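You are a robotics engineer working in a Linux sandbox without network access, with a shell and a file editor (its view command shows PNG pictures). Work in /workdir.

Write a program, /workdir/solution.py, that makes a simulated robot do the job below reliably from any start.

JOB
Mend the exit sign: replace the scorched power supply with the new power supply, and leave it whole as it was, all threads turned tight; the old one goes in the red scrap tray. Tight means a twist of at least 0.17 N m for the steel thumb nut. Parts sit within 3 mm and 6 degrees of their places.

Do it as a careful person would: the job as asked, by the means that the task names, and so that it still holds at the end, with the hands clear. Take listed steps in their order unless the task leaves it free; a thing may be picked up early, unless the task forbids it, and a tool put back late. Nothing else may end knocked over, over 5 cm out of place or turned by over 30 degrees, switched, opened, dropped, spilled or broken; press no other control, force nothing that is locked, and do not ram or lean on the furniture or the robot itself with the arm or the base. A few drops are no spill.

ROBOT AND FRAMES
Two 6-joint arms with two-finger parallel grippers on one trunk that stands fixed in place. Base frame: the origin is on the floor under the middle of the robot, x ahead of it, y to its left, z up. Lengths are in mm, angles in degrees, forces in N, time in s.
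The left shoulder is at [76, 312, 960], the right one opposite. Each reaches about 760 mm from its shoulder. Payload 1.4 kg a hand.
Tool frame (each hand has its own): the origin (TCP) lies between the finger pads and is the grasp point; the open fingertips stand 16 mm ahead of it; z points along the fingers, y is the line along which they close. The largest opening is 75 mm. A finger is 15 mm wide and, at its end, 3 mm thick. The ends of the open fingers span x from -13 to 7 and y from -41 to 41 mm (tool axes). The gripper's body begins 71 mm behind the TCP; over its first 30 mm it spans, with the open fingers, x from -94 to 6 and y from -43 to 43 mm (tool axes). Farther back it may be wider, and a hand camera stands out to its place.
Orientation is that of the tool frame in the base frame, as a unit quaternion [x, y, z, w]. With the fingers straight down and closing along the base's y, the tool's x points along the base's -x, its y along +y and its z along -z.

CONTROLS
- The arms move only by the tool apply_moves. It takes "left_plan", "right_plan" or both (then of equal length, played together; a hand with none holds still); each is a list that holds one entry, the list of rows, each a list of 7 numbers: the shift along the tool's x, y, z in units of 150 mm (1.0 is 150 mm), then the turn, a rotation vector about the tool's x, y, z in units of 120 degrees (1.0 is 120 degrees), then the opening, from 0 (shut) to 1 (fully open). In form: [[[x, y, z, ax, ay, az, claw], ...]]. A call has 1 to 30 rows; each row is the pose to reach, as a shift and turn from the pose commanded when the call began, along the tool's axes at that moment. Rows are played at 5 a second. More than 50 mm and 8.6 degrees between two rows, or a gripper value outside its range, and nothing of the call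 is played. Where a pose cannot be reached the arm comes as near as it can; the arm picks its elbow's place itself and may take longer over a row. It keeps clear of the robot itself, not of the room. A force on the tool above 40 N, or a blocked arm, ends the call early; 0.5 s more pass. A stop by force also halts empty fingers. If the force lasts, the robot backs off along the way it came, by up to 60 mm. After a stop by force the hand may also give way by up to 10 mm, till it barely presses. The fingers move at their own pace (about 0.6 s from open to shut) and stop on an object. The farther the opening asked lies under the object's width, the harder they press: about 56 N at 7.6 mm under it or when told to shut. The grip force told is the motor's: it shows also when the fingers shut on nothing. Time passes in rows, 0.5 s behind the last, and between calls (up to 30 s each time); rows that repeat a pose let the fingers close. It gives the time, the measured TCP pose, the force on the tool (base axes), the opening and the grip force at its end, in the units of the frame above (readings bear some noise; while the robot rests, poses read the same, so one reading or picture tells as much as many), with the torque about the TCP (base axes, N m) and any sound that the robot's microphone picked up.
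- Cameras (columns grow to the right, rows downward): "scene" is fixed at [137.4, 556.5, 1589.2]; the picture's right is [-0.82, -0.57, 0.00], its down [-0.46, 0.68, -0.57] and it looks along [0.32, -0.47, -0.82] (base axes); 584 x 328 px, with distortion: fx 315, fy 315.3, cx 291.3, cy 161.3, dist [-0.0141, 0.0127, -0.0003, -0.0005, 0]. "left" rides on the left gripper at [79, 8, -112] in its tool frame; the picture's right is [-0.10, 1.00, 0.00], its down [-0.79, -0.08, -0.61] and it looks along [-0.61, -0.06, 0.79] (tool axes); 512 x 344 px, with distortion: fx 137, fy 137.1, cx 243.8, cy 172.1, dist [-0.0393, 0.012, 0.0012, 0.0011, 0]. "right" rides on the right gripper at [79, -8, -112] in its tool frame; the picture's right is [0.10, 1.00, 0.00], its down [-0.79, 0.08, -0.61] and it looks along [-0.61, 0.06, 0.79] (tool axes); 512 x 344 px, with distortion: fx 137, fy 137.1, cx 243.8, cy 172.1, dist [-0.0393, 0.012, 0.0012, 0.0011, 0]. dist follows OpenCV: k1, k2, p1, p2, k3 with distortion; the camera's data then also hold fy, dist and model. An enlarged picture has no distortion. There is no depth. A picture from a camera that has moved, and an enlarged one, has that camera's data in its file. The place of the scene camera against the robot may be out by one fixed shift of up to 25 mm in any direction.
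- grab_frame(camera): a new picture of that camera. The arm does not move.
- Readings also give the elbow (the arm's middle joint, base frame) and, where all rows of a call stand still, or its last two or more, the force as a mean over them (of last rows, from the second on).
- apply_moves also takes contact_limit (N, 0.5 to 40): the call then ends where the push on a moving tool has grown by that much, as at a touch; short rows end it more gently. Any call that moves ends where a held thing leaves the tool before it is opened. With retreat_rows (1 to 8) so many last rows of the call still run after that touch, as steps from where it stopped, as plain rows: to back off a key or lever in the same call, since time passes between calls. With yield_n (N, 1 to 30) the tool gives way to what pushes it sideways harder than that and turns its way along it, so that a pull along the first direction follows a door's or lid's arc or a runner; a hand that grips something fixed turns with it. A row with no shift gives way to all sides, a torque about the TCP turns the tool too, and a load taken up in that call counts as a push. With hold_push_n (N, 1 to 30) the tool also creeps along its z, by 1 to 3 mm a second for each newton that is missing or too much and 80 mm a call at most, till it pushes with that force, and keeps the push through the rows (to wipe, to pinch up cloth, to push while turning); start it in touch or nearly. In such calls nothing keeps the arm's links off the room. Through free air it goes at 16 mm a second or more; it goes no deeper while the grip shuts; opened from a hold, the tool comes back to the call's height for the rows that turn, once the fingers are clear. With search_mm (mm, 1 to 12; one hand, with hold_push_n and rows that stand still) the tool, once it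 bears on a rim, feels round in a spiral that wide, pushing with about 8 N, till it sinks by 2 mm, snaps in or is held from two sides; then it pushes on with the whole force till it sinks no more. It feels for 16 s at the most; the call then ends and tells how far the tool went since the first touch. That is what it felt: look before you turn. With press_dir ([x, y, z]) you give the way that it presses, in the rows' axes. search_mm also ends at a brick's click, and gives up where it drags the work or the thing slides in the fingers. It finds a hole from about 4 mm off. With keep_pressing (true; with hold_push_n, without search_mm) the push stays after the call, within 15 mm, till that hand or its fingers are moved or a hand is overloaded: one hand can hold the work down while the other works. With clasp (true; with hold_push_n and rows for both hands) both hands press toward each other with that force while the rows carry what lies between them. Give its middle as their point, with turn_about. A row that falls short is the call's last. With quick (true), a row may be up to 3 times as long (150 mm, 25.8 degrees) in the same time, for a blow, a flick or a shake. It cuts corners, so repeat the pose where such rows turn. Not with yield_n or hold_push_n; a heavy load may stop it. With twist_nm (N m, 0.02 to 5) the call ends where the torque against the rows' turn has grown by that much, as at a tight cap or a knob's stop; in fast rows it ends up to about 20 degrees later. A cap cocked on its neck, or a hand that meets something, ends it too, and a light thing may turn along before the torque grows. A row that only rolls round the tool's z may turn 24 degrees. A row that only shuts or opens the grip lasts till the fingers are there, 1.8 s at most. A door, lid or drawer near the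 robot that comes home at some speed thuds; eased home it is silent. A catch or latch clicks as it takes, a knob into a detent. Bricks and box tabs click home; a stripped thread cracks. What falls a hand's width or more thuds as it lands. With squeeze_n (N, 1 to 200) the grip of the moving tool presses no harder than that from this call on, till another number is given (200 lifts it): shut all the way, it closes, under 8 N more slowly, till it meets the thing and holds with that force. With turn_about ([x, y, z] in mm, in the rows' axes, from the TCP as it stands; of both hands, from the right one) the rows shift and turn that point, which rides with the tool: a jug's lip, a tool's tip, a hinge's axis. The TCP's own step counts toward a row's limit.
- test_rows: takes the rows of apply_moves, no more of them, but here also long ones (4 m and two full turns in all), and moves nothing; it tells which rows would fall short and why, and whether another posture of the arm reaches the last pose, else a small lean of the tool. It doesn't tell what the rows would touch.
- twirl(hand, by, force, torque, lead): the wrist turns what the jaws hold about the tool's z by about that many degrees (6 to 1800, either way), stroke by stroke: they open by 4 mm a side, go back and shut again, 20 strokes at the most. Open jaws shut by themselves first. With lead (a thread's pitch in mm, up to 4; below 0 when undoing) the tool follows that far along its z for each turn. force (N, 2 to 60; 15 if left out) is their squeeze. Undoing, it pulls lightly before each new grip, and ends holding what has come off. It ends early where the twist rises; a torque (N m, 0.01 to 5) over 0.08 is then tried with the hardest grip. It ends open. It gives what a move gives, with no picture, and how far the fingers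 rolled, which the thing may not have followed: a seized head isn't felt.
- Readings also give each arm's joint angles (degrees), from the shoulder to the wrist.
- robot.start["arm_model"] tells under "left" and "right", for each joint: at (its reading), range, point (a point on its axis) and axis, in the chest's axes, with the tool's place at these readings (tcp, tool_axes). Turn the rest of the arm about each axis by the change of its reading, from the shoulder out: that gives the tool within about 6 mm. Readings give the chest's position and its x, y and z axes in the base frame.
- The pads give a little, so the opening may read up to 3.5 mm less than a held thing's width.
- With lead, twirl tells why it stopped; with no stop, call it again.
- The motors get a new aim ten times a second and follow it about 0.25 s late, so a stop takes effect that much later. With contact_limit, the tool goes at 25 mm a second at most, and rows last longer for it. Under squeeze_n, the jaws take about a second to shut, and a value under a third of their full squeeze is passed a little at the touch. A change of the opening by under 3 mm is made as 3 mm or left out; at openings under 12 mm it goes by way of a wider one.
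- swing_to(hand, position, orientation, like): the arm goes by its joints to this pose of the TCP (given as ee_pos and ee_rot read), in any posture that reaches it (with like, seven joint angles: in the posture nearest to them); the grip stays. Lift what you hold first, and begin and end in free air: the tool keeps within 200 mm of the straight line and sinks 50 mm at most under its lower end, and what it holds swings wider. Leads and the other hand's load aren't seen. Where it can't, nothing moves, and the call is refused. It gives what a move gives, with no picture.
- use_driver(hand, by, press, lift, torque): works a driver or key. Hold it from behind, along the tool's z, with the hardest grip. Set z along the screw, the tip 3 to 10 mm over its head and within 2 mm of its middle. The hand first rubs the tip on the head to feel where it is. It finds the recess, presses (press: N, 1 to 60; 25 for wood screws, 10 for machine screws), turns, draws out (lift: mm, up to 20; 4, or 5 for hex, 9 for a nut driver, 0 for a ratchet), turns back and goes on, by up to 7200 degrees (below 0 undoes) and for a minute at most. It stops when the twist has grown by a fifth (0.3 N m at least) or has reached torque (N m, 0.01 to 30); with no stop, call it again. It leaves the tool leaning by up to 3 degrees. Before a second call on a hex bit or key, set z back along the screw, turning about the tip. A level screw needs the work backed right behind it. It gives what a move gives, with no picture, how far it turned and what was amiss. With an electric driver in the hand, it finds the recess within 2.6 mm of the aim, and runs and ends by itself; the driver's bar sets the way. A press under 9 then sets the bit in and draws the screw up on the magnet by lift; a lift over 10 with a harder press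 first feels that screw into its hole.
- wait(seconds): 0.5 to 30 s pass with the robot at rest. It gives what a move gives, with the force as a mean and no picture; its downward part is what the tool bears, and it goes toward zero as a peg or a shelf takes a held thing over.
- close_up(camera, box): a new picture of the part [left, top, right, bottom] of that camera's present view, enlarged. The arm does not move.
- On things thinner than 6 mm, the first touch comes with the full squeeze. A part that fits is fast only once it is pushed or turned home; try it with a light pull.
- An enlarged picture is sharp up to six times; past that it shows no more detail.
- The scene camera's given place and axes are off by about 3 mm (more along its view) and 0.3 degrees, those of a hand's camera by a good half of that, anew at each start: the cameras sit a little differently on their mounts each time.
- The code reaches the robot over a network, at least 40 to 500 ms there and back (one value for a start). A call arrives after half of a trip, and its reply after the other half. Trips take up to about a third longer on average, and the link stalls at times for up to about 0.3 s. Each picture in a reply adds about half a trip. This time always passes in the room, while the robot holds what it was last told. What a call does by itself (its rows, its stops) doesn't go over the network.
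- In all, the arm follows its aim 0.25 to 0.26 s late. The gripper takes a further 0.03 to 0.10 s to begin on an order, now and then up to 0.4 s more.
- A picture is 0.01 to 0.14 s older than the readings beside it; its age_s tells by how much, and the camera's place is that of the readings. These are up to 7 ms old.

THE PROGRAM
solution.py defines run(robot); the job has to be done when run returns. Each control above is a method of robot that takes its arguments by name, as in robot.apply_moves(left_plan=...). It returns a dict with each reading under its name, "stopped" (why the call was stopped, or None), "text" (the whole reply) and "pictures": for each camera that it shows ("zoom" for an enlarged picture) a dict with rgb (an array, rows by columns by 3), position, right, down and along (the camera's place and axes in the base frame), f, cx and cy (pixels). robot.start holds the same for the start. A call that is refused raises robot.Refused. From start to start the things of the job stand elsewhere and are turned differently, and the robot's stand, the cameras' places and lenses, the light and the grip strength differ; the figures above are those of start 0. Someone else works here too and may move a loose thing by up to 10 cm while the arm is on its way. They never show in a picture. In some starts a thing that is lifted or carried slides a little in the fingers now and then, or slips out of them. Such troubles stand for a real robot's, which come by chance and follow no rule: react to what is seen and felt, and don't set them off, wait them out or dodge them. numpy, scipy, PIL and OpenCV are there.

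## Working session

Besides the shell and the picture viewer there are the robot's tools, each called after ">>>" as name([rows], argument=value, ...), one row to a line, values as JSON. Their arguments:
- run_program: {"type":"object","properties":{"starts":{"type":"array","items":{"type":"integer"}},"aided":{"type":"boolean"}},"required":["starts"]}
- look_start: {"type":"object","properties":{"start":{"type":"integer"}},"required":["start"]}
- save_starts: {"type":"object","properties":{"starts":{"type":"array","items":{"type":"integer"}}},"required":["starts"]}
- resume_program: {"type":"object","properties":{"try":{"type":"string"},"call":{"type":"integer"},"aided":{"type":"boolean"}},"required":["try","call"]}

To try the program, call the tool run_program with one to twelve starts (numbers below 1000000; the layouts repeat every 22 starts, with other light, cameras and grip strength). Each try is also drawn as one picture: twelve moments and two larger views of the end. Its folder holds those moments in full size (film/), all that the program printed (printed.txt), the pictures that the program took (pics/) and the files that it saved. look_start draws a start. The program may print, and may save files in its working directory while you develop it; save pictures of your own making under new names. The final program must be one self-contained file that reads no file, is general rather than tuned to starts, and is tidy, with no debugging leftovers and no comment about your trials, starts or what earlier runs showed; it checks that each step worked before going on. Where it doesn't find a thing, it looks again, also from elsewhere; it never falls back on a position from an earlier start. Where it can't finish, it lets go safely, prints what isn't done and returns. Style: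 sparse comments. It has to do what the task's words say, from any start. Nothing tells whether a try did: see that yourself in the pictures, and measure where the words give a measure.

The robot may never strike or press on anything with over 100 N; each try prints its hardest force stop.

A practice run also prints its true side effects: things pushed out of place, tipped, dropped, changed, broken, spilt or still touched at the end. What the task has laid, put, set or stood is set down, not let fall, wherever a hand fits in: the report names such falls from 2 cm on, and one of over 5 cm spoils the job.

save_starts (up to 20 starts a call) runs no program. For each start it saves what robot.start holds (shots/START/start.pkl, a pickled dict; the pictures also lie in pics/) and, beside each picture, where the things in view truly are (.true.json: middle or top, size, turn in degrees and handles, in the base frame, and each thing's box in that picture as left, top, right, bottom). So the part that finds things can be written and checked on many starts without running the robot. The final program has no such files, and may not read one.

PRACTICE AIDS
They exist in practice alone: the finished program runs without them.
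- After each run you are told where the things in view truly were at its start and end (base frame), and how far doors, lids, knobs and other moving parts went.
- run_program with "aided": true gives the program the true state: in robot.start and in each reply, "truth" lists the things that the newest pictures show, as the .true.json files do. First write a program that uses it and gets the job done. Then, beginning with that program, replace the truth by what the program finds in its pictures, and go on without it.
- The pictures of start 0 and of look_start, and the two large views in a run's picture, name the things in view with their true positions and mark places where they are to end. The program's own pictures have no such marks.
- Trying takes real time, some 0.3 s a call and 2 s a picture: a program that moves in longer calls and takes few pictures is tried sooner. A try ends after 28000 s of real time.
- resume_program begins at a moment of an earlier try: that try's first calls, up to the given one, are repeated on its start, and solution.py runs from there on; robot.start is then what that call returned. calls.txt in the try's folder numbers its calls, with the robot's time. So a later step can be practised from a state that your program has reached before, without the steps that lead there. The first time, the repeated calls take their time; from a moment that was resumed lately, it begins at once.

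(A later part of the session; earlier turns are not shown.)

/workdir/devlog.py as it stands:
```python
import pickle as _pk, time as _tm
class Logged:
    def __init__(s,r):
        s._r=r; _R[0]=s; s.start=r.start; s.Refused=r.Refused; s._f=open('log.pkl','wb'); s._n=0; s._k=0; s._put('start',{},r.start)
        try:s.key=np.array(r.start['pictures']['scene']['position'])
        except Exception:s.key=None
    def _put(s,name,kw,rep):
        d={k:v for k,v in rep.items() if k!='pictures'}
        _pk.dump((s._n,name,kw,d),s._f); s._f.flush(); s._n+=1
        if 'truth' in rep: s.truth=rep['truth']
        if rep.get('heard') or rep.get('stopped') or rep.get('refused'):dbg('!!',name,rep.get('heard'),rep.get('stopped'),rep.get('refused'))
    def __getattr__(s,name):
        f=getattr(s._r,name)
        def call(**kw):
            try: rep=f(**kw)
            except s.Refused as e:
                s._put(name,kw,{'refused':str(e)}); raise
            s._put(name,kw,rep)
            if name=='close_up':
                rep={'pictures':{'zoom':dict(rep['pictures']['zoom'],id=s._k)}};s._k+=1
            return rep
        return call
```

```bash
cd /workdir && wc -l src/* && cat mk.sh && cat src/a_geom* src/b_shapes*
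```

```text
   82 src/a_geom.py
  222 src/b_shapes.py
  176 src/c_vision.py
  261 src/d_arm.py
  207 src/e_bench.py
  125 src/f_plan.py
  305 src/g_job.py
 1378 total
#!/bin/bash
cd /workdir; cat src/*.py dev.py devlog.py known.py "$@" > solution.py; python3 -m py_compile solution.py
"""Mends the exit sign: takes it apart, swaps the power supply and builds it up again."""
import functools
import itertools

import cv2
import numpy as np
from scipy.spatial.transform import Rotation


# ---------------------------------------------------------------- geometry (mm, degrees)

def rot(v):
    return cv2.Rodrigues(np.radians(np.asarray(v, float)))[0]


def rotvec(T):
    return Rotation.from_matrix(T[:3, :3]).as_rotvec(degrees=True)


def pose(p=(0, 0, 0), R=None):
    T = np.eye(4)
    T[:3, 3] = p
    if R is not None:
        T[:3, :3] = R
    return T


def shift(x=0.0, y=0.0, z=0.0):
    return pose((x, y, z))


def turn(x=0.0, y=0.0, z=0.0):
    return pose(R=rot((x, y, z)))


def inv(T):
    return np.linalg.inv(T)


def apply(T, points):
    return np.asarray(points, float) @ T[:3, :3].T + T[:3, 3]


def as_pose(v):
    return pose(v[:3], rot(v[3:]))


def as_vector(T):
    return np.r_[T[:3, 3], rotvec(T)]


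def wrap(angle, period=360.0):
    return (angle + period / 2) % period - period / 2


def yaw_of(T):
    return bearing(T[:, 0])


def tilt_of(T):
    return np.degrees(np.arccos(np.clip(T[2, 2], -1, 1)))


def level(T):
    return pose(T[:3, 3]) @ turn(z=yaw_of(T))


def gap(A, B):
    """The shift and turn from A to B, in the axes that both are given in."""
    return np.r_[B[:3, 3] - A[:3, 3], rotvec(B[:3, :3] @ A[:3, :3].T)]


def bearing(v):
    return np.degrees(np.arctan2(v[1], v[0]))


def norm(v):
    return np.linalg.norm(v, axis=-1)


def unit(v):
    return v / np.maximum(norm(v), 1e-9)[..., None]


# ---------------------------------------------------------------- shapes

TABLE, WOOD, ALU, GREEN, WHITE, BLACK, STEEL, BLUE, YELLOW, BROWN, RED, FINGER, HOLE, MIRROR, OTHER = range(15)

# How each material looks (log brightness, log red/green, log blue/yellow) and how much that varies.
LOOK, SPREAD = np.hsplit(np.array([
    [0.0, -0.15, -0.12, 0.35, 0.04, 0.05], [0.0, 0.27, -0.55, 0.4, 0.05, 0.08], [0.25, 0.04, -0.1, 0.4, 0.05, 0.08],
    [-0.45, -0.8, -0.2, 0.5, 0.25, 0.3], [0.65, 0.02, -0.07, 0.2, 0.04, 0.05], [-0.8, 0.04, -0.05, 0.25, 0.05, 0.06],
    [-0.05, 0.04, -0.08, 0.4, 0.04, 0.06], [-0.35, -0.6, 0.75, 0.5, 0.2, 0.15], [0.1, 0.2, -1.3, 0.3, 0.08, 0.35],
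    [-0.7, 0.35, -0.55, 0.35, 0.08, 0.12], [-0.7, 1.3, -0.8, 0.4, 0.25, 0.25], [-0.95, 0.05, -0.12, 0.2, 0.06, 0.08],
    [-1.6, 0.0, -0.05, 0.3, 0.2, 0.2], [-0.3, 0.0, -0.1, 2.0, 0.5, 0.5], [0.0, 0.0, -0.1, 2.0, 1.0, 1.0]]), 2)


class Prism:
    """A convex solid between two matching polygons. A surface is twice its material, plus one on top."""

    def __init__(self, bottom, top, material, sides=None, bevel=0.0, traced=True):
        bottom, top = np.array(bottom, float), np.array(top, float)
        n = len(bottom)
        self.corners = V = np.vstack([bottom, top])
        self.surfaces = np.r_[np.full(n + 1, 2 * (material if sides is None else sides)), 2 * material + 1]
        self.bevel, self.traced = bevel, traced
        self.middle = V.mean(0)
        self.radius = norm(V - self.middle).max()
        i = np.arange(n)
        j = (i + 1) % n
        caps = [np.cross(p - p.mean(0), p[j] - p.mean(0)).sum(0) for p in (bottom, top)]
        normals = unit(np.vstack([np.cross(top[j] - bottom, top - bottom[j])] + caps))
        centres = np.vstack([(bottom + bottom[j] + top + top[j]) / 4, bottom.mean(0), top.mean(0)])
        self.normals = normals * np.sign(((centres - self.middle) * normals).sum(1))[:, None]
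        self.offsets = (self.normals * centres).sum(1)
        # Each edge: its two corners and its two faces.
        self.edges = np.vstack([np.c_[i, j, i, np.full(n, n)], np.c_[i + n, j + n, i, np.full(n, n + 1)],
                                np.c_[j, j + n, i, j]])

    def distance(self, points):
        return (points @ self.normals.T - self.offsets).max(-1)

    def hit(self, eye, rays):
        """The unit rays that meet the solid, how far off, and on which surface."""
        to = self.middle - eye
        near = np.flatnonzero(to @ to - (rays @ to) ** 2 <= self.radius ** 2)
        if not len(near):
            return near, near, near
        rate = rays[near] @ self.normals.T
        rate[np.abs(rate) < 1e-9] = 1e-9
        t = (self.offsets - self.normals @ eye) / rate
        entries = np.where(rate < 0, t, -np.inf)
        enter = entries.max(1)
        met = (enter < np.where(rate > 0, t, np.inf).min(1)) & (enter > 0)
        return near[met], enter[met], self.surfaces[entries[met].argmax(1)]

    def outline(self, eye, spacing):
        """Points on the outline and round the top as seen from eye, the way out at each, and the surface inside."""
        front = self.normals @ eye > self.offsets
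        first, second = front[self.edges[:, 2]], front[self.edges[:, 3]]
        e = self.edges[(first != second) | (second & (self.edges[:, 3] == len(front) - 1))]
        a, b = self.corners[e[:, 0]], self.corners[e[:, 1]]
        length = norm(b - a)
        count = np.where(length > 0.5, np.ceil(length / spacing), 0).astype(int)
        k = np.repeat(np.arange(len(e)), count)
        s = (np.arange(len(k)) - np.repeat(np.cumsum(count) - count, count) + 0.5) / count[k]
        points = a[k] + s[:, None] * (b - a)[k]
        inside, beyond = np.where(front[e[k, 3]], e[k, 3:1:-1].T, e[k, 2:].T)
        corner = self.normals[inside] + self.normals[beyond]
        crease = front[beyond, None]
        out = unit(np.cross((b - a)[k], points - eye))
        out *= np.sign((out * np.where(crease, self.normals[beyond], corner)).sum(1))[:, None]
        rounding = 2 * (out * corner).sum(1) / (corner * corner).sum(1) - 1
        return points - self.bevel * np.where(crease, 0.29 * corner, rounding[:, None] * out), out, self.surfaces[inside]


class Body:
    def __init__(self, solids, T=None):
        self.solids, self.T = solids, np.eye(4) if T is None else T

    def moved(self, D):
        return Body(self.solids, D @ self.T)

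    def corners(self):
        return apply(self.T, np.vstack([solid.corners for solid in self.solids]))

    def cloud(self, spacing=9.0):
        """The corners, and points along the lines between them."""
        chords = [pair for solid in self.solids for pair in itertools.combinations(solid.corners, 2)]
        points = np.vstack([np.linspace(a, b, int(norm(b - a) / spacing) + 2) for a, b in chords])
        thinned = points[np.unique(np.round(points / spacing), axis=0, return_index=True)[1]]
        return np.vstack([self.corners(), apply(self.T, thinned)])

    def distance(self, points):
        points = apply(inv(self.T), points)
        return np.min([solid.distance(points) for solid in self.solids], 0)


def slab(polygon, z0, z1, material, **kw):
    return Prism([(x, y, z0) for x, y in polygon], [(x, y, z1) for x, y in polygon], material, **kw)


def box(x0, x1, y0, y1, z0, z1, material, **kw):
    return slab([(x0, y0), (x1, y0), (x1, y1), (x0, y1)], z0, z1, material, **kw)


def ring(r, z, count):
    a = np.arange(count) * 2 * np.pi / count
    return np.c_[r * np.cos(a), r * np.sin(a), np.full(count, z)]


def disc(x, y, r, z0, z1, material, count=12, **kw):
    return slab(ring(r / np.cos(np.pi / count), 0, count)[:, :2] + (x, y), z0, z1, material, **kw)


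# The sign's frame: on the bench under the middle of the hood, x along the arrow, y away from the robot.
STUD_X, STUD_TOP, DECK, POCKET, RIB_TOP = 134.0, 82.0, 26.0, 20.6, 33.5
HOOD_HEIGHT, CLAMP_HEIGHT, NUT_HEIGHT, SUPPLY_HEIGHT = 36.1, 40.8, 15.0, 24.0
TRAY_FLOOR, THREAD = 4.0, 6.0

BENCH = [box(-1500, 1500, -205, 110, -20, 0, TABLE, traced=False)]
BOARD = ([box(-175, 175, -50, 50, -0.2, 12.2, WOOD, bevel=1.9), box(-155, 155, -34, 34, 12.2, DECK, ALU, bevel=1.0),
          box(-38, 38, -13, 13, DECK, DECK + 0.05, OTHER, traced=False)]
         + [disc(x, y, 3.3, 12.2, 12.7, STEEL) for x in (-165, 165) for y in (-40, 40)]
         + [solid for s in (-1, 1) for solid in (
             disc(s * STUD_X, 0, 2.8, DECK, STUD_TOP, MIRROR),
             disc(s * STUD_X, 0, 3.4, STUD_TOP, STUD_TOP + 2.5, OTHER, traced=False),
             box(s * 99, s * 111, -24, 24, DECK, RIB_TOP, ALU, traced=False),
             box(s * 47, s * 97, -15, 15, DECK, DECK + 1.8, WHITE))]
         + [box(x - 2.5, x + 2.5, y - 2.5, y + 2.5, DECK + 1.8, DECK + 2.1, YELLOW)
            for x in (-88, -72, -56, 56, 72, 88) for y in (-8, 8)])
HOOD = ([box(-115, 115, -27.9, 27.9, 0, HOOD_HEIGHT, GREEN, bevel=0.8),
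         slab([(68, -18.9), (93.6, 0), (68, 18.9)], HOOD_HEIGHT, HOOD_HEIGHT + 0.1, WHITE)]
        + [box(*stroke, HOOD_HEIGHT, HOOD_HEIGHT + 0.1, WHITE) for stroke in (
            (42.9, 69, -6.7, 6.7), (-62.5, -55.1, -18.1, 18.1), (-56, -48, 11.6, 18.1), (-56, -48, -18.1, -11.6),
            (-56, -49, -2.8, 3.6), (-25.2, -17.8, -18.1, 18.1), (-15.4, -0.5, 11.6, 18.1), (-11.7, -4.3, -18.1, 12))]
        + [box(-46, -27, -18.1, 18.1, HOOD_HEIGHT, HOOD_HEIGHT + 0.1, OTHER, traced=False)])
CLAMP = [box(-17, 17.8, -21, 21, 0, CLAMP_HEIGHT, BLACK, bevel=0.7),
         box(16, 28.8, -21, 21, HOOD_HEIGHT + 0.3, CLAMP_HEIGHT, BLACK, bevel=0.7),
         disc(0, 0, 3.6, CLAMP_HEIGHT, CLAMP_HEIGHT + 0.05, HOLE, count=16)]
NUT = [disc(0, 0, 11.95, 4.5, NUT_HEIGHT, STEEL, count=32, sides=MIRROR), disc(0, 0, 6.8, 0, 3, MIRROR, traced=False),
       Prism(ring(6.8, 3, 12), ring(11.9, 4.5, 12), MIRROR, traced=False),
       disc(0, 0, 3.3, NUT_HEIGHT, NUT_HEIGHT + 0.05, HOLE, count=16)]
SUPPLY = [box(-36.8, 36.8, -12, 12, 0, SUPPLY_HEIGHT, BLUE, bevel=1.2),
          box(-28, 28, -8.5, 8.5, SUPPLY_HEIGHT, SUPPLY_HEIGHT + 0.1, WHITE)]
SCORCHED = [box(-36.8, 36.8, -12, 12, 0, SUPPLY_HEIGHT, BROWN, bevel=1.2)]
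TRAY_RIM = np.array([(75, -51.5), (75, 51.5), (69, 57.5), (-69, 57.5), (-75, 51.5), (-75, -51.5), (-69, -57.5), (69, -57.5)])
TRAY_RINGS = np.array([np.c_[TRAY_RIM - inset * np.sign(TRAY_RIM), np.full(8, z)]
                       for inset, z in ((2.3, 2), (5.3, 2), (0, 29.5), (3, 29.5))])
TRAY = [slab(TRAY_RINGS[1, :, :2], 0, TRAY_FLOOR, RED, traced=False)] + [
    Prism(*TRAY_RINGS[[[0, 0, 1, 1], [2, 2, 3, 3]], [k, k - 1, k - 1, k]], RED, traced=k % 2 == 1) for k in range(8)]

# Cross-sections of a finger in the tool frame: z, front x, back x, inner y, outer y.
FINGER_SECTIONS = [(16, 2.5, -0.8, 0, 1.5), (14.5, 6, -5.4, 0, 3.0), (11, 6, -9.3, 0, 3.3), (-5, 6, -21.4, -0.1, 6.3),
                   (-9, 6, -26.2, 0.5, 6.5), (-25, 6, -40.5, 1.4, 12.8), (-45, 6, -64.4, 4.4, 21.3),
                   (-52, 6, -94, 3, 26), (-71, 6, -94, 3, 27)]


@functools.lru_cache(maxsize=64)
def gripper_solids(width):
    solids = [box(-94, 6, -50, 50, -101, -68, FINGER, traced=False),
              disc(-44, 0, 30, -200, -101, FINGER, count=8, traced=False),
              box(64, 108, -28, 28, -144, -98, FINGER, traced=False)]
    for side in (-1, 1):
        cuts = [[(x, side * (width / 2 + y), z) for x, y in ((front, inner), (front, outer), (back, outer), (back, inner))]
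                for z, front, back, inner, outer in FINGER_SECTIONS]
        solids += [Prism(a, b, FINGER, traced=a[0][2] > -40) for a, b in zip(cuts, cuts[1:])]
    return solids


def gripper_points(width):
    return Body(gripper_solids(width)).cloud()


FINGERS_DOWN = pose(R=[[0, -1, 0], [-1, 0, 0], [0, 0, -1]])


def hand(point, yaw, pitch, lean=0.0):
    """The tool's pose with the middle of its pads at the point. At yaw 0 the camera is on the robot's side."""
    return pose(point) @ turn(z=yaw) @ turn(y=lean) @ FINGERS_DOWN @ turn(y=-pitch) @ shift(z=-10)


class Part(Body):
    """A loose thing. It is gripped across its y axis, at a height and at one of some places along its x axis.
    rim is the height at which it first meets the sign on its way home."""

    def __init__(self, name, solids, home, material, grip_height=0.0, width=0.0, grip_places=(0,), rim=0.0):
        self.arm, self.found = None, True
        super().__init__(solids, home)
        self.name, self.home, self.material, self.width, self.rim = name, home, material, width, rim
        self.grip_height, self.grip_places = grip_height, grip_places
        self.opening = min(width + 22, 75.0)
        self.points = Body(solids).cloud()
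        self.height = self.points[:, 2].max()

    @property
    def T(self):
        return self.arm.tool @ self.place if self.arm else self.place

    @T.setter
    def T(self, T):
        self.place = inv(self.arm.tool) @ T if self.arm else T

    @property
    def lift(self):
        return self.T[2, 3] - self.home[2, 3]

    def give_to(self, arm):
        T, self.arm = self.T, arm
        self.T = T

    def over_home(self, T):
        return norm(T[:2, 3] - self.home[:2, 3]) < 5 and tilt_of(T) < 12

    def is_home(self):
        """Whether it rests in its seat; a nut anywhere on its thread."""
        off = gap(self.home, self.T)
        if self.solids is NUT:
            off[2:] = max(off[2] - THREAD, 0), tilt_of(self.T), 0, 0
        return self.found and not self.arm and norm(off[:3]) < 2.4 and norm(off[3:]) < 4.5

    def fits(self, width):
        return abs(width + 1 - self.width) < 3
```

```bash
cd /workdir && cat src/c_vision* src/d_arm*
```

```text
# ---------------------------------------------------------------- seeing

def colour_features(rgb):
    log = np.log(rgb + 6)
    r, g, b = log[..., 0], log[..., 1], log[..., 2]
    return np.stack([(r + g + b) / 3, r - g, b - (r + g) / 2], -1)


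def sample(image, uv):
    uv = np.asarray(uv, np.float32)
    flat = uv.reshape(-1, 2)
    grid = np.zeros((-(-max(len(flat), 1) // 1024) * 1024, 2), np.float32)
    grid[:len(flat)] = flat
    out = cv2.remap(image, grid.reshape(-1, 1024, 2), None, cv2.INTER_LINEAR, borderMode=cv2.BORDER_REPLICATE)
    return out.reshape((-1,) + image.shape[2:])[:len(flat)].reshape(uv.shape[:-1] + image.shape[2:])


class Picture:
    """T is the camera's pose: first as the robot gives it, later in the sign's frame."""

    def __init__(self, data):
        self.rgb = np.asarray(data["rgb"]).astype(np.float32)
        self.features = colour_features(cv2.GaussianBlur(self.rgb, (0, 0), 0.7))
        self.size = np.array(self.rgb.shape[1::-1])
        self.focal = np.array([data["f"], data.get("fy", data["f"])], float)
        self.centre = np.array([data["cx"], data["cy"]], float)
        self.dist = np.asarray(data.get("dist", np.zeros(5)), float)
        axes = np.column_stack([data["right"], data["down"], data["along"]])
        self.T = pose(data["position"], Rotation.from_matrix(axes).as_matrix())
        self.sure = False
        self.id = data.get("id")  #DEV

    def project(self, points):
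        points = apply(inv(self.T), points)
        xy = points[..., :2] / np.maximum(points[..., 2:], 1e-3)
        if self.dist.any():
            k1, k2, p1, p2, k3 = self.dist
            x, y = xy[..., 0], xy[..., 1]
            r2 = np.minimum(x * x + y * y, 6.0)
            radial = 1 + r2 * (k1 + r2 * (k2 + r2 * k3))
            xy = np.stack([x * radial + 2 * p1 * x * y + p2 * (r2 + 2 * x * x),
                           y * radial + p1 * (r2 + 2 * y * y) + 2 * p2 * x * y], -1)
        return xy * self.focal + self.centre

    def rays(self, uv):
        xy = (np.asarray(uv, float) - self.centre) / self.focal
        return unit(np.concatenate([xy, np.ones_like(xy[..., :1])], -1)) @ self.T[:3, :3].T

    def on_level(self, uv, z):
        rays = self.rays(uv)
        return self.T[:3, 3] + rays * (z - self.T[2, 3]) / np.minimum(rays[..., 2:], -1e-3)

    def shows(self, points, margin=4):
        uv = self.project(points)
        return ((uv > margin) & (uv < self.size - 1 - margin)).all(-1)

    def pixel_size(self, points):
        return np.maximum((points - self.T[:3, 3]) @ self.T[:3, 2], 40) / self.focal[0]


def cast(bodies, eye, rays):
    """Distance and surface of what each ray meets first."""
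    depth, surface = np.full(len(rays), np.inf), np.full(len(rays), 2 * OTHER)
    for body in bodies:
        origin, local = apply(inv(body.T), eye), rays @ body.T[:3, :3]
        for solid in body.solids:
            which, distance, face = solid.hit(origin, local)
            if len(which):
                nearer = distance < depth[which]
                depth[which[nearer]], surface[which[nearer]] = distance[nearer], face[nearer]
    return depth, surface


class Edges:
    """The edge points of some bodies that a picture should show, and where it does show them."""

    def __init__(self, picture, bodies, others, reach):
        self.picture, eye = picture, picture.T[:3, 3]
        pieces = []
        for body in bodies:
            for solid in body.solids:
                if solid.traced:
                    points, outs, inner = solid.outline(apply(inv(body.T), eye), 6 * picture.pixel_size(apply(body.T, solid.middle)))
                    pieces.append((apply(body.T, points), outs @ body.T[:3, :3].T, inner))
        points, outs, inner = (np.concatenate(column) for column in zip(*pieces))
        shown = picture.shows(points)
        points, outs, inner = points[shown], outs[shown], inner[shown]
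        uv = picture.project(points)
        along = unit(picture.project(points + 0.1 * np.cross(outs, unit(points - eye))) - uv)
        normal = along[:, ::-1] * (1, -1)
        across = (normal * (picture.project(points + 0.1 * outs) - uv)).sum(1)
        normal *= np.sign(across)[:, None]
        pixel = 0.1 / np.maximum(np.abs(across), 1e-3)

        offsets = np.array([-3.5, -1.0, 1.2, 4.0])[:, None] * pixel + np.array([0, 0, 0.3, 0.3])[:, None]
        depth, surface = cast(bodies + others, eye, unit(points + offsets[..., None] * outs - eye).reshape(-1, 3))
        depth, surface = depth.reshape(4, -1) - norm(points - eye), surface.reshape(4, -1)
        # The tops of these materials look much like their sides.
        inner, surface = (s - s % 2 * np.isin(s // 2, (WOOD, WHITE, STEEL, YELLOW, RED, FINGER, MIRROR)) for s in (inner, surface))
        outer = surface[2]
        step = LOOK[outer // 2] - LOOK[inner // 2]
        weights = step / (SPREAD[outer // 2] ** 2 + SPREAD[inner // 2] ** 2)
        contrast = (weights * step).sum(1)
        sure = contrast > 2.5
        keep = ((surface[0] == inner) & (surface[1] == inner) & (outer != inner) & (surface[3] == outer)
                & (depth[1] > -6 - 8 * pixel) & ((depth[2] > -2 - 4 * pixel) | (inner // 2 == outer // 2)) & (sure | (reach <= 6)))
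        self.points, self.normal, self.sure = points[keep], normal[keep], sure[keep]
        self.weights = weights[keep] / np.maximum(contrast[keep], 1e-6)[:, None]
        self.inner, self.outer = inner[keep], outer[keep]  #DEV
        self.search(uv[keep], reach)

    def profile(self, image, uv, offsets):
        line = uv[:, None] + offsets[:, None] * self.normal[:, None]
        along = self.normal[:, None, ::-1] * (1, -1)
        return sum(sample(image, line + k * along) for k in (-1.3, 0, 1.3)) / 3

    def search(self, uv, reach):
        level = self.profile(self.picture.features, uv, np.arange(-reach - 3, reach + 4))
        change = (level[:, 3:-1] + level[:, 4:] - level[:, 1:-3] - level[:, :-4]) / 2
        step = np.where(self.sure[:, None], (change * self.weights[:, None]).sum(-1), norm(change / (0.9, 0.45, 0.6)))
        peak = (step[:, 1:-1] >= step[:, :-2]) & (step[:, 1:-1] >= step[:, 2:]) & (step[:, 1:-1] > 0.16)
        t = np.arange(-reach, reach + 1)
        score = np.where(peak, np.minimum(step[:, 1:-1], 0.5) * (1 - 0.5 * np.abs(t) / reach), 0)
        uv = uv + t[score.argmax(1), None] * self.normal
        fine = np.arange(-3, 3.01, 0.5)
        for _ in range(2):
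            rgb = self.profile(self.picture.rgb, uv, fine)
            # The edge lies where the inner colour fades just as the outer one comes in.
            ends = np.stack([rgb[:, :3].mean(1), rgb[:, -3:].mean(1)], 1)
            gram = ends @ ends.transpose(0, 2, 1)
            gram += 0.04 * gram.mean((1, 2), keepdims=True) + np.eye(2)
            rates = np.linalg.solve(gram, ends @ np.diff(rgb, axis=1).transpose(0, 2, 1))
            slope = np.maximum(-rates[:, 0], 0) * np.maximum(rates[:, 1], 0)
            uv = uv + ((slope @ (fine[1:] - 0.25)) / (slope.sum(1) + 1e-6))[:, None] * self.normal
        self.uv, self.found = uv, score.max(1) > 0

    def errors(self, D, pivot):
        """Pixel errors after the motion D, and their slopes for a further motion in the pivot's axes."""
        points = apply(D, self.points)
        at = self.picture.project(points)
        pull = np.stack([((self.picture.project(points + 0.01 * axis) - at) * self.normal).sum(1) / 0.01
                         for axis in pivot[:3, :3].T], 1)
        twist = np.radians(np.cross(apply(inv(pivot), points), pull))
        return ((self.uv - at) * self.normal).sum(1), np.hstack([pull, twist])


class Fit:
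    """The motion D that lays the bodies' edges on those in the pictures. spread limits it, in the pivot's axes."""

    def __init__(self, pictures, bodies, pivot, spread, within, others=(), carried=()):
        logfit(locals())  #DEV
        spread = np.asarray(spread, float)
        self.D, self.share, self.count, self.covariance = np.eye(4), 0.0, 0, np.diag(spread ** 2)
        widest = np.clip(within / min(picture.pixel_size(pivot[:3, 3]) for picture in pictures), 5, 40)
        for reach in np.geomspace(widest, 2, int(np.log(widest / 2) * 2) + 2).round().astype(int):
            around = list(others) + [body.moved(self.D) for body in carried]
            edges = [Edges(picture, [body.moved(self.D) for body in bodies], around, reach) for picture in pictures]
            found, sure = np.concatenate([e.found for e in edges]), np.concatenate([e.sure for e in edges])
            if len(found) < 8:
                return
            begin = inv(self.D)
            for scale in np.geomspace(max(reach * 0.6, 0.8), max(reach * 0.15, 0.5), 5):
                at = self.D @ pivot
                error, J = (np.concatenate(column) for column in zip(*[e.errors(self.D @ begin, at) for e in edges]))
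                weight = found * np.where(sure, 1, 0.6) / (1 + (error / scale) ** 2) ** 2 / (2 * scale) ** 2
                H = (J.T * weight) @ J + np.diag(spread ** -2.0)
                pulled = (J.T * weight) @ error - as_vector(inv(pivot) @ at) / spread ** 2
                self.D = as_pose(as_vector(at @ as_pose(np.linalg.solve(H, pulled)) @ inv(pivot)))
        good = found & (np.abs(error) < 1.2)
        self.count = int(good.sum())
        self.share = np.average(good, weights=np.where(sure, 1, 0.25))
        axes = np.kron(np.eye(2), at[:3, :3])
        self.covariance = axes @ np.linalg.inv(H) @ axes.T
        self.debug = edges, self.D @ begin, good, error  #DEV


# ---------------------------------------------------------------- the arms

JOINTS = [0, 1, 3, 4, 5, 6]
# How far each joint trails its command: against its motion, and always. Its stiffness in N m per degree.
DRAG = np.array([0.2, 0.82, 0.5, 0.36, 0.3, 0.38])
DROOP = np.array([0.0, -0.15, 0.0, 0.0, 0.0, 0.0])
STIFFNESS = np.radians([70, 70, 70, 10, 10, 10])
# Spread of an arm's unknowns: joint offsets, pose of its base, sag of three joints, place of the tool.
ERROR_SPREAD = np.r_[2, 2, 3, 3.5, 3, 3, 50, 50, 30, 0.2, 0.2, 6, 0.6, 0.6, 0.6, 0.7, 0.7, 0.7]
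GEAR_PLAY = np.array([0.14, 0.06, 0.08, 0.14, 0.14, 0.16])
TRUNK = Body([box(-300, 150, -420, 420, 850, 895, OTHER), box(-300, 120, -360, 360, 850, 1020, OTHER)])
# In the tool frame: where the last two axes meet, and the middles of the hand's bulky parts.
WRIST, WRIST_LINK = np.array([-44.5, 0, -166.5, 1]), 74.0
BULGES = np.array([(79, 0, -112, 1), (-70, -25, -85, 1), (-70, 25, -85, 1), (-44, 0, -170, 1)])


class Trouble(Exception):
    """A step did not work out."""


class Arm:
    """One arm. Poses are the tool's true ones in the sign's frame, unless they are called nominal."""

    def __init__(self, robot, name):
        self.robot, self.name, self.reply = robot, name, robot.start
        self.side = -1 if name == "left" else 1
        model = robot.start["arm_model"][name]
        chest = pose(robot.start["chest position"], np.transpose(robot.start["chest axes"]))
        self.zero = np.array(model["at"])[JOINTS]
        self.limits = np.array(model["range"])[JOINTS] + (2.0, -2.0)
        self.points = apply(chest, np.array(model["point"])[JOINTS])
        self.axes = unit(np.array(model["axis"])[JOINTS] @ chest[:3, :3].T)
        self.home = as_pose(as_vector(chest @ pose(model["tcp"], np.transpose(model["tool_axes"]))))
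        upper, fore = unit(np.diff(self.points[1:4], axis=0))
        self.limits[2, 0] = self.zero[2] - np.degrees(np.arccos(upper @ fore)) + 14
        self.lens = Picture(robot.start["pictures"][name])
        self.mount = inv(self.read()) @ self.lens.T
        self.opening, self.in_step = 75.0, False
        self.take(robot.start)
        self.command, self.q_command = self.read(), self.q
        self.set_base(np.eye(4))

    def set_base(self, base):
        self.base, self.correction, self.sightings = base, np.eye(4), []
        self.errors, self.doubt = np.zeros(len(ERROR_SPREAD)), np.diag(ERROR_SPREAD ** 2)

    def read(self):
        return pose(self.reply[self.name + "_ee_pos"], Rotation.from_quat(self.reply[self.name + "_ee_rot"]).as_matrix())

    @property
    def width(self):
        return self.reply[self.name + "_width"]

    @property
    def twist(self):
        return self.reply[self.name + "_wrist_torque"][2]

    @property
    def tool(self):
        return self.forward(self.q)[0] @ self.correction

    @property
    def stand(self):
        """The robot's base frame in the sign's frame."""
        return as_pose(self.errors[6:12]) @ self.base

    def gripper(self):
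        return Body(gripper_solids(round(self.width, 1)), self.tool)

    def nominal(self, q):
        """The tool's pose in the base frame as the robot reckons it, and its Jacobian."""
        R, t, axes, points = np.eye(3), np.zeros(3), [], []
        for axis, point, angle in zip(self.axes, self.points, q - self.zero):
            axes.append(R @ axis)
            points.append(R @ point + t)
            R = R @ rot(axis * angle)
            t = points[-1] - R @ point
        T = pose(t, R) @ self.home
        return T, np.vstack([np.radians(np.cross(axes, T[:3, 3] - points)).T, np.transpose(axes)])

    def forward(self, q, errors=None):
        e = self.errors if errors is None else errors
        q = q + e[:6]
        q[1:4] += e[12:15] * self.nominal(q)[1][2, 1:4] / 8
        T, J = self.nominal(q)
        base = as_pose(e[6:12]) @ self.base
        return base @ T @ pose(e[15:18]), (base[:3, :3] @ J.reshape(2, 3, 6)).reshape(6, 6)

    def link_angles(self, T):
        """The angles of the links, elbow up, for nominal poses."""
        wrist = (T @ WRIST)[..., :3] - self.points[0]
        out = unit(wrist * (1, 1, 0))
        side, up = np.cross((0, 0, 1), out), np.array([0, 0, 1])
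        along = [(T[..., :3, 2] * axis).sum(-1) for axis in (out, side, -up)]
        pitch = np.arctan2(along[0], along[2])
        across = np.cos(pitch)[..., None] * out + np.sin(pitch)[..., None] * up
        shoulder = self.points[1] - self.points[0]
        r = norm(wrist[..., :2]) - WRIST_LINK * np.sin(pitch) - norm(shoulder[:2])
        h = wrist[..., 2] + WRIST_LINK * np.cos(pitch) - shoulder[2]
        upper, fore = norm(np.diff(self.points[1:4], axis=0))
        bend = np.arccos(np.clip((r * r + h * h - upper ** 2 - fore ** 2) / (2 * upper * fore), -1, 1))
        lean = np.arctan2(r, h) - np.arctan2(fore * np.sin(bend), upper + fore * np.cos(bend))
        roll = np.arctan2((T[..., :3, 1] * across).sum(-1), -(T[..., :3, 0] * across).sum(-1))
        return np.degrees(np.stack([np.arctan2(out[..., 1], out[..., 0]), lean, bend, -pitch - lean - bend,
                                    np.arcsin(np.clip(along[1], -1, 1)), -roll], -1)) * (self.side, 1, 1, 1, -self.side, -self.side)

    def posture(self, T):
        """Joint angles for poses, to about a degree."""
        return self.zero + self.link_angles(inv(self.stand) @ T) - self.link_angles(self.home) - self.errors[:6]

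    def solve(self, T):
        q = self.posture(T)
        for _ in range(8):
            at, J = self.forward(q)
            miss = gap(at, T)
            if np.abs(miss).max() < 0.02:
                return q
            q = np.clip(q + np.linalg.solve(J.T @ J + 1e-4 * np.eye(6), J.T @ miss), *self.limits.T)
        raise Trouble(f"a pose is out of the {self.name} arm's reach")

    def strain(self, T):
        """Grows as poses near the joints' limits or the trunk; infinite where they can't be held."""
        q = self.posture(T)
        trunk = TRUNK.distance(np.swapaxes(inv(self.stand) @ T @ BULGES.T, -1, -2)[..., :3]).min(-1) - 42
        room = np.concatenate([np.minimum(q - self.limits[:, 0], self.limits[:, 1] - q), trunk[..., None] / 3], -1)
        return np.where(room.min(-1) < 2.5, np.inf, (np.maximum(14 - room, 0) ** 2).sum(-1) / 10)

    def spread(self):
        """How far the tool may be from where it is thought to be."""
        at, J = self.forward(self.q)
        slope = np.column_stack([gap(at, self.forward(self.q, self.errors + 0.01 * d)[0]) / 0.01
                                 for d in np.eye(len(self.errors))])
        return 1.3 * np.sqrt(np.diag(slope @ self.doubt @ slope.T) + ((J * GEAR_PLAY) ** 2).sum(1))

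    def learn(self, seen, covariance):
        """Refits the arm's errors to all the poses at which the tool has been seen."""
        J = self.forward(self.q)[1] * GEAR_PLAY
        whiten = inv(np.linalg.cholesky(J @ J.T + 6 * covariance + np.diag([0.05] * 3 + [0.003] * 3)))
        self.sightings = [s for s in self.sightings if np.abs(s[0] - self.q).max() > 5][-20:] + [(self.q, seen, whiten)]

        def residuals(e):
            return np.concatenate([W @ gap(self.forward(q, e)[0], T) for q, T, W in self.sightings] + [e / ERROR_SPREAD])

        for _ in range(3 if len(self.sightings) < 4 else 1):
            r = residuals(self.errors)
            slope = np.column_stack([(residuals(self.errors + 0.01 * d) - r) / 0.01 for d in np.eye(len(self.errors))])
            self.doubt = inv(slope.T @ slope)
            self.errors = self.errors - self.doubt @ slope.T @ r

    def take(self, reply):
        self.reply = reply
        angles = np.array(reply[self.name + "_joint angles"])[JOINTS]
        at, J = self.nominal(angles)
        weight = np.r_[3.0, 3.0, 3.0, 8.0, 8.0, 8.0]
        self.q = angles + np.linalg.lstsq(np.vstack([J * weight[:, None], 12 * np.eye(6)]),
                                          np.r_[gap(at, self.read()) * weight, np.zeros(6)], rcond=None)[0]

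    def swing(self, q):
        """Goes by the joints, which also makes the robot's commanded pose known."""
        T = self.nominal(q)[0]
        try:
            self.take(self.robot.swing_to(hand=self.name, position=T[:3, 3].tolist(), like=np.insert(q, 2, 0).tolist(),
                                          orientation=Rotation.from_matrix(T[:3, :3]).as_quat().tolist()))
        except self.robot.Refused as refusal:
            raise Trouble(str(refusal))
        self.settle(q)
        self.in_step = True

    def settle(self, q):
        """Notes what the robot is commanded to after a call that should have ended at q."""
        stop = self.reply["stopped"] or next((key for key in self.reply if "out of reach" in key), None)
        self.q_command = self.q if stop else q
        self.command = self.nominal(self.q_command)[0]
        if stop:
            self.in_step = False
            raise Trouble(stop)

    def play(self, commands, opening=None, **options):
        """Sets the fingers, then sends joint commands as rows."""
        before = self.q_command
        poses = []
        if opening not in (None, self.opening):
            self.opening, poses = opening, [before]
        for q in commands:
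            step = gap(self.nominal(before)[0], self.nominal(q)[0])
            count = int(np.ceil(max(norm(step[:3]) / 45, norm(step[3:]) / 8.2, 0.01)))
            poses += [before + (q - before) * k / count for k in range(1, count + 1)]
            before = q
        while poses:
            steps = [as_vector(inv(self.command) @ self.nominal(q)[0]) for q in poses[:30]]
            rows = [[*(step[:3] / 150).tolist(), *(step[3:] / 120).tolist(), float(self.opening / 75)]
                    for step in itertools.takewhile(lambda step: norm(step[3:]) < 170, steps)]
            try:
                self.take(self.robot.apply_moves(**{self.name + "_plan": [rows]}, **options))
            except self.robot.Refused as refusal:
                raise Trouble(str(refusal))
            self.settle(poses[len(rows) - 1])
            poses = poses[len(rows):]

    def follow(self, path, **options):
        """Goes through joint angles, one row each, leading each joint by its drag and easing off at the end."""
        path = [self.q, *path]
        path[-1:] = [path[-1] + s * (path[-2] - path[-1]) for s in (0.4, 0.1, 0)]
        lead, commands = np.clip(self.q_command - self.q - DROOP, -DRAG, DRAG), []
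        for before, q in zip(path, path[1:]):
            lead = np.clip(lead + 6 * (q - before), -DRAG, DRAG)
            commands.append(q + lead + DROOP)
        self.play(commands, **options)

    def trace(self, q, poses, pace):
        """Joint angles, row by row, on straight lines from q through the poses."""
        path = []
        for A, B in zip([self.forward(q)[0], *poses], poses):
            step = gap(A, B)
            count = int(max(norm(step[:3]) / pace, norm(step[3:]) / 7.5)) + 1
            path += [self.solve(pose(A[:3, 3] + s * step[:3], rot(s * step[3:]) @ A[:3, :3]))
                     for s in np.arange(1, count + 1) / count]
        return path

    def move(self, *poses, pace=8.0, **options):
        self.follow(self.trace(self.q, [T @ inv(self.correction) for T in poses], pace), **options)

    def rise(self, height, pace=8.0):
        self.move(shift(z=height) @ self.tool, pace=pace)

    def slopes(self, point):
        """The Jacobian of a point that rides with the tool."""
        J = self.forward(self.q)[1]
        return np.vstack([J[:3] + np.radians(np.cross(J[3:].T, point - self.tool[:3, 3])).T, J[3:]])

    def tap(self, point, miss, high, low):
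        """Hops by the shoulder up to one height and down to another, while the wrist makes up for a miss."""
        J, shoulder = self.slopes(point), np.eye(6)[1]
        aim = self.q_command + np.r_[0, 0, 0, np.linalg.solve(J[[0, 1, 5], 3:], miss[[0, 1, 5]])]
        aim[1] = self.q[1] + DROOP[1]
        up = [aim + shoulder * ((high - point[2]) / J[2, 1] - DRAG[1])] * 3
        self.play(up + [aim + shoulder * ((z - point[2]) / J[2, 1] + DRAG[1]) for z in np.linspace(high, low, 5)])

    def press(self, point, force):
        """Presses down (N) at a point that something holds still."""
        give = -force * np.degrees(self.slopes(point)[2]) / 1000 / STIFFNESS
        self.play(np.linspace(self.q_command, self.q + DROOP + give + DRAG * np.clip(3 * give, -1, 1), 5)[1:])

    def grip(self, opening, **options):
        self.play([], opening, **options)

    def picture(self, points=None, zoom=6.0):
        """An undistorted picture from the hand's camera that frames those of the points that are in view."""
        size = self.lens.size
        self.lens.T = self.tool @ self.mount
        uv = np.array([(0, 0), size])
        if points is not None and self.lens.shows(points, 0).any():
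            uv = self.lens.project(points[self.lens.shows(points, 0)])
        half = size / 2 * np.clip((np.ptp(uv, axis=0) / size).max() + 0.06, 1 / zoom, 0.95)
        centre = np.clip((uv.min(0) + uv.max(0)) / 2, half, size - half)
        frame = [int(round(v)) for v in (*(centre - half), *(centre + half))]
        picture = Picture(self.robot.close_up(camera=self.name, box=frame)["pictures"]["zoom"])
        picture.T = self.lens.T
        return picture
```

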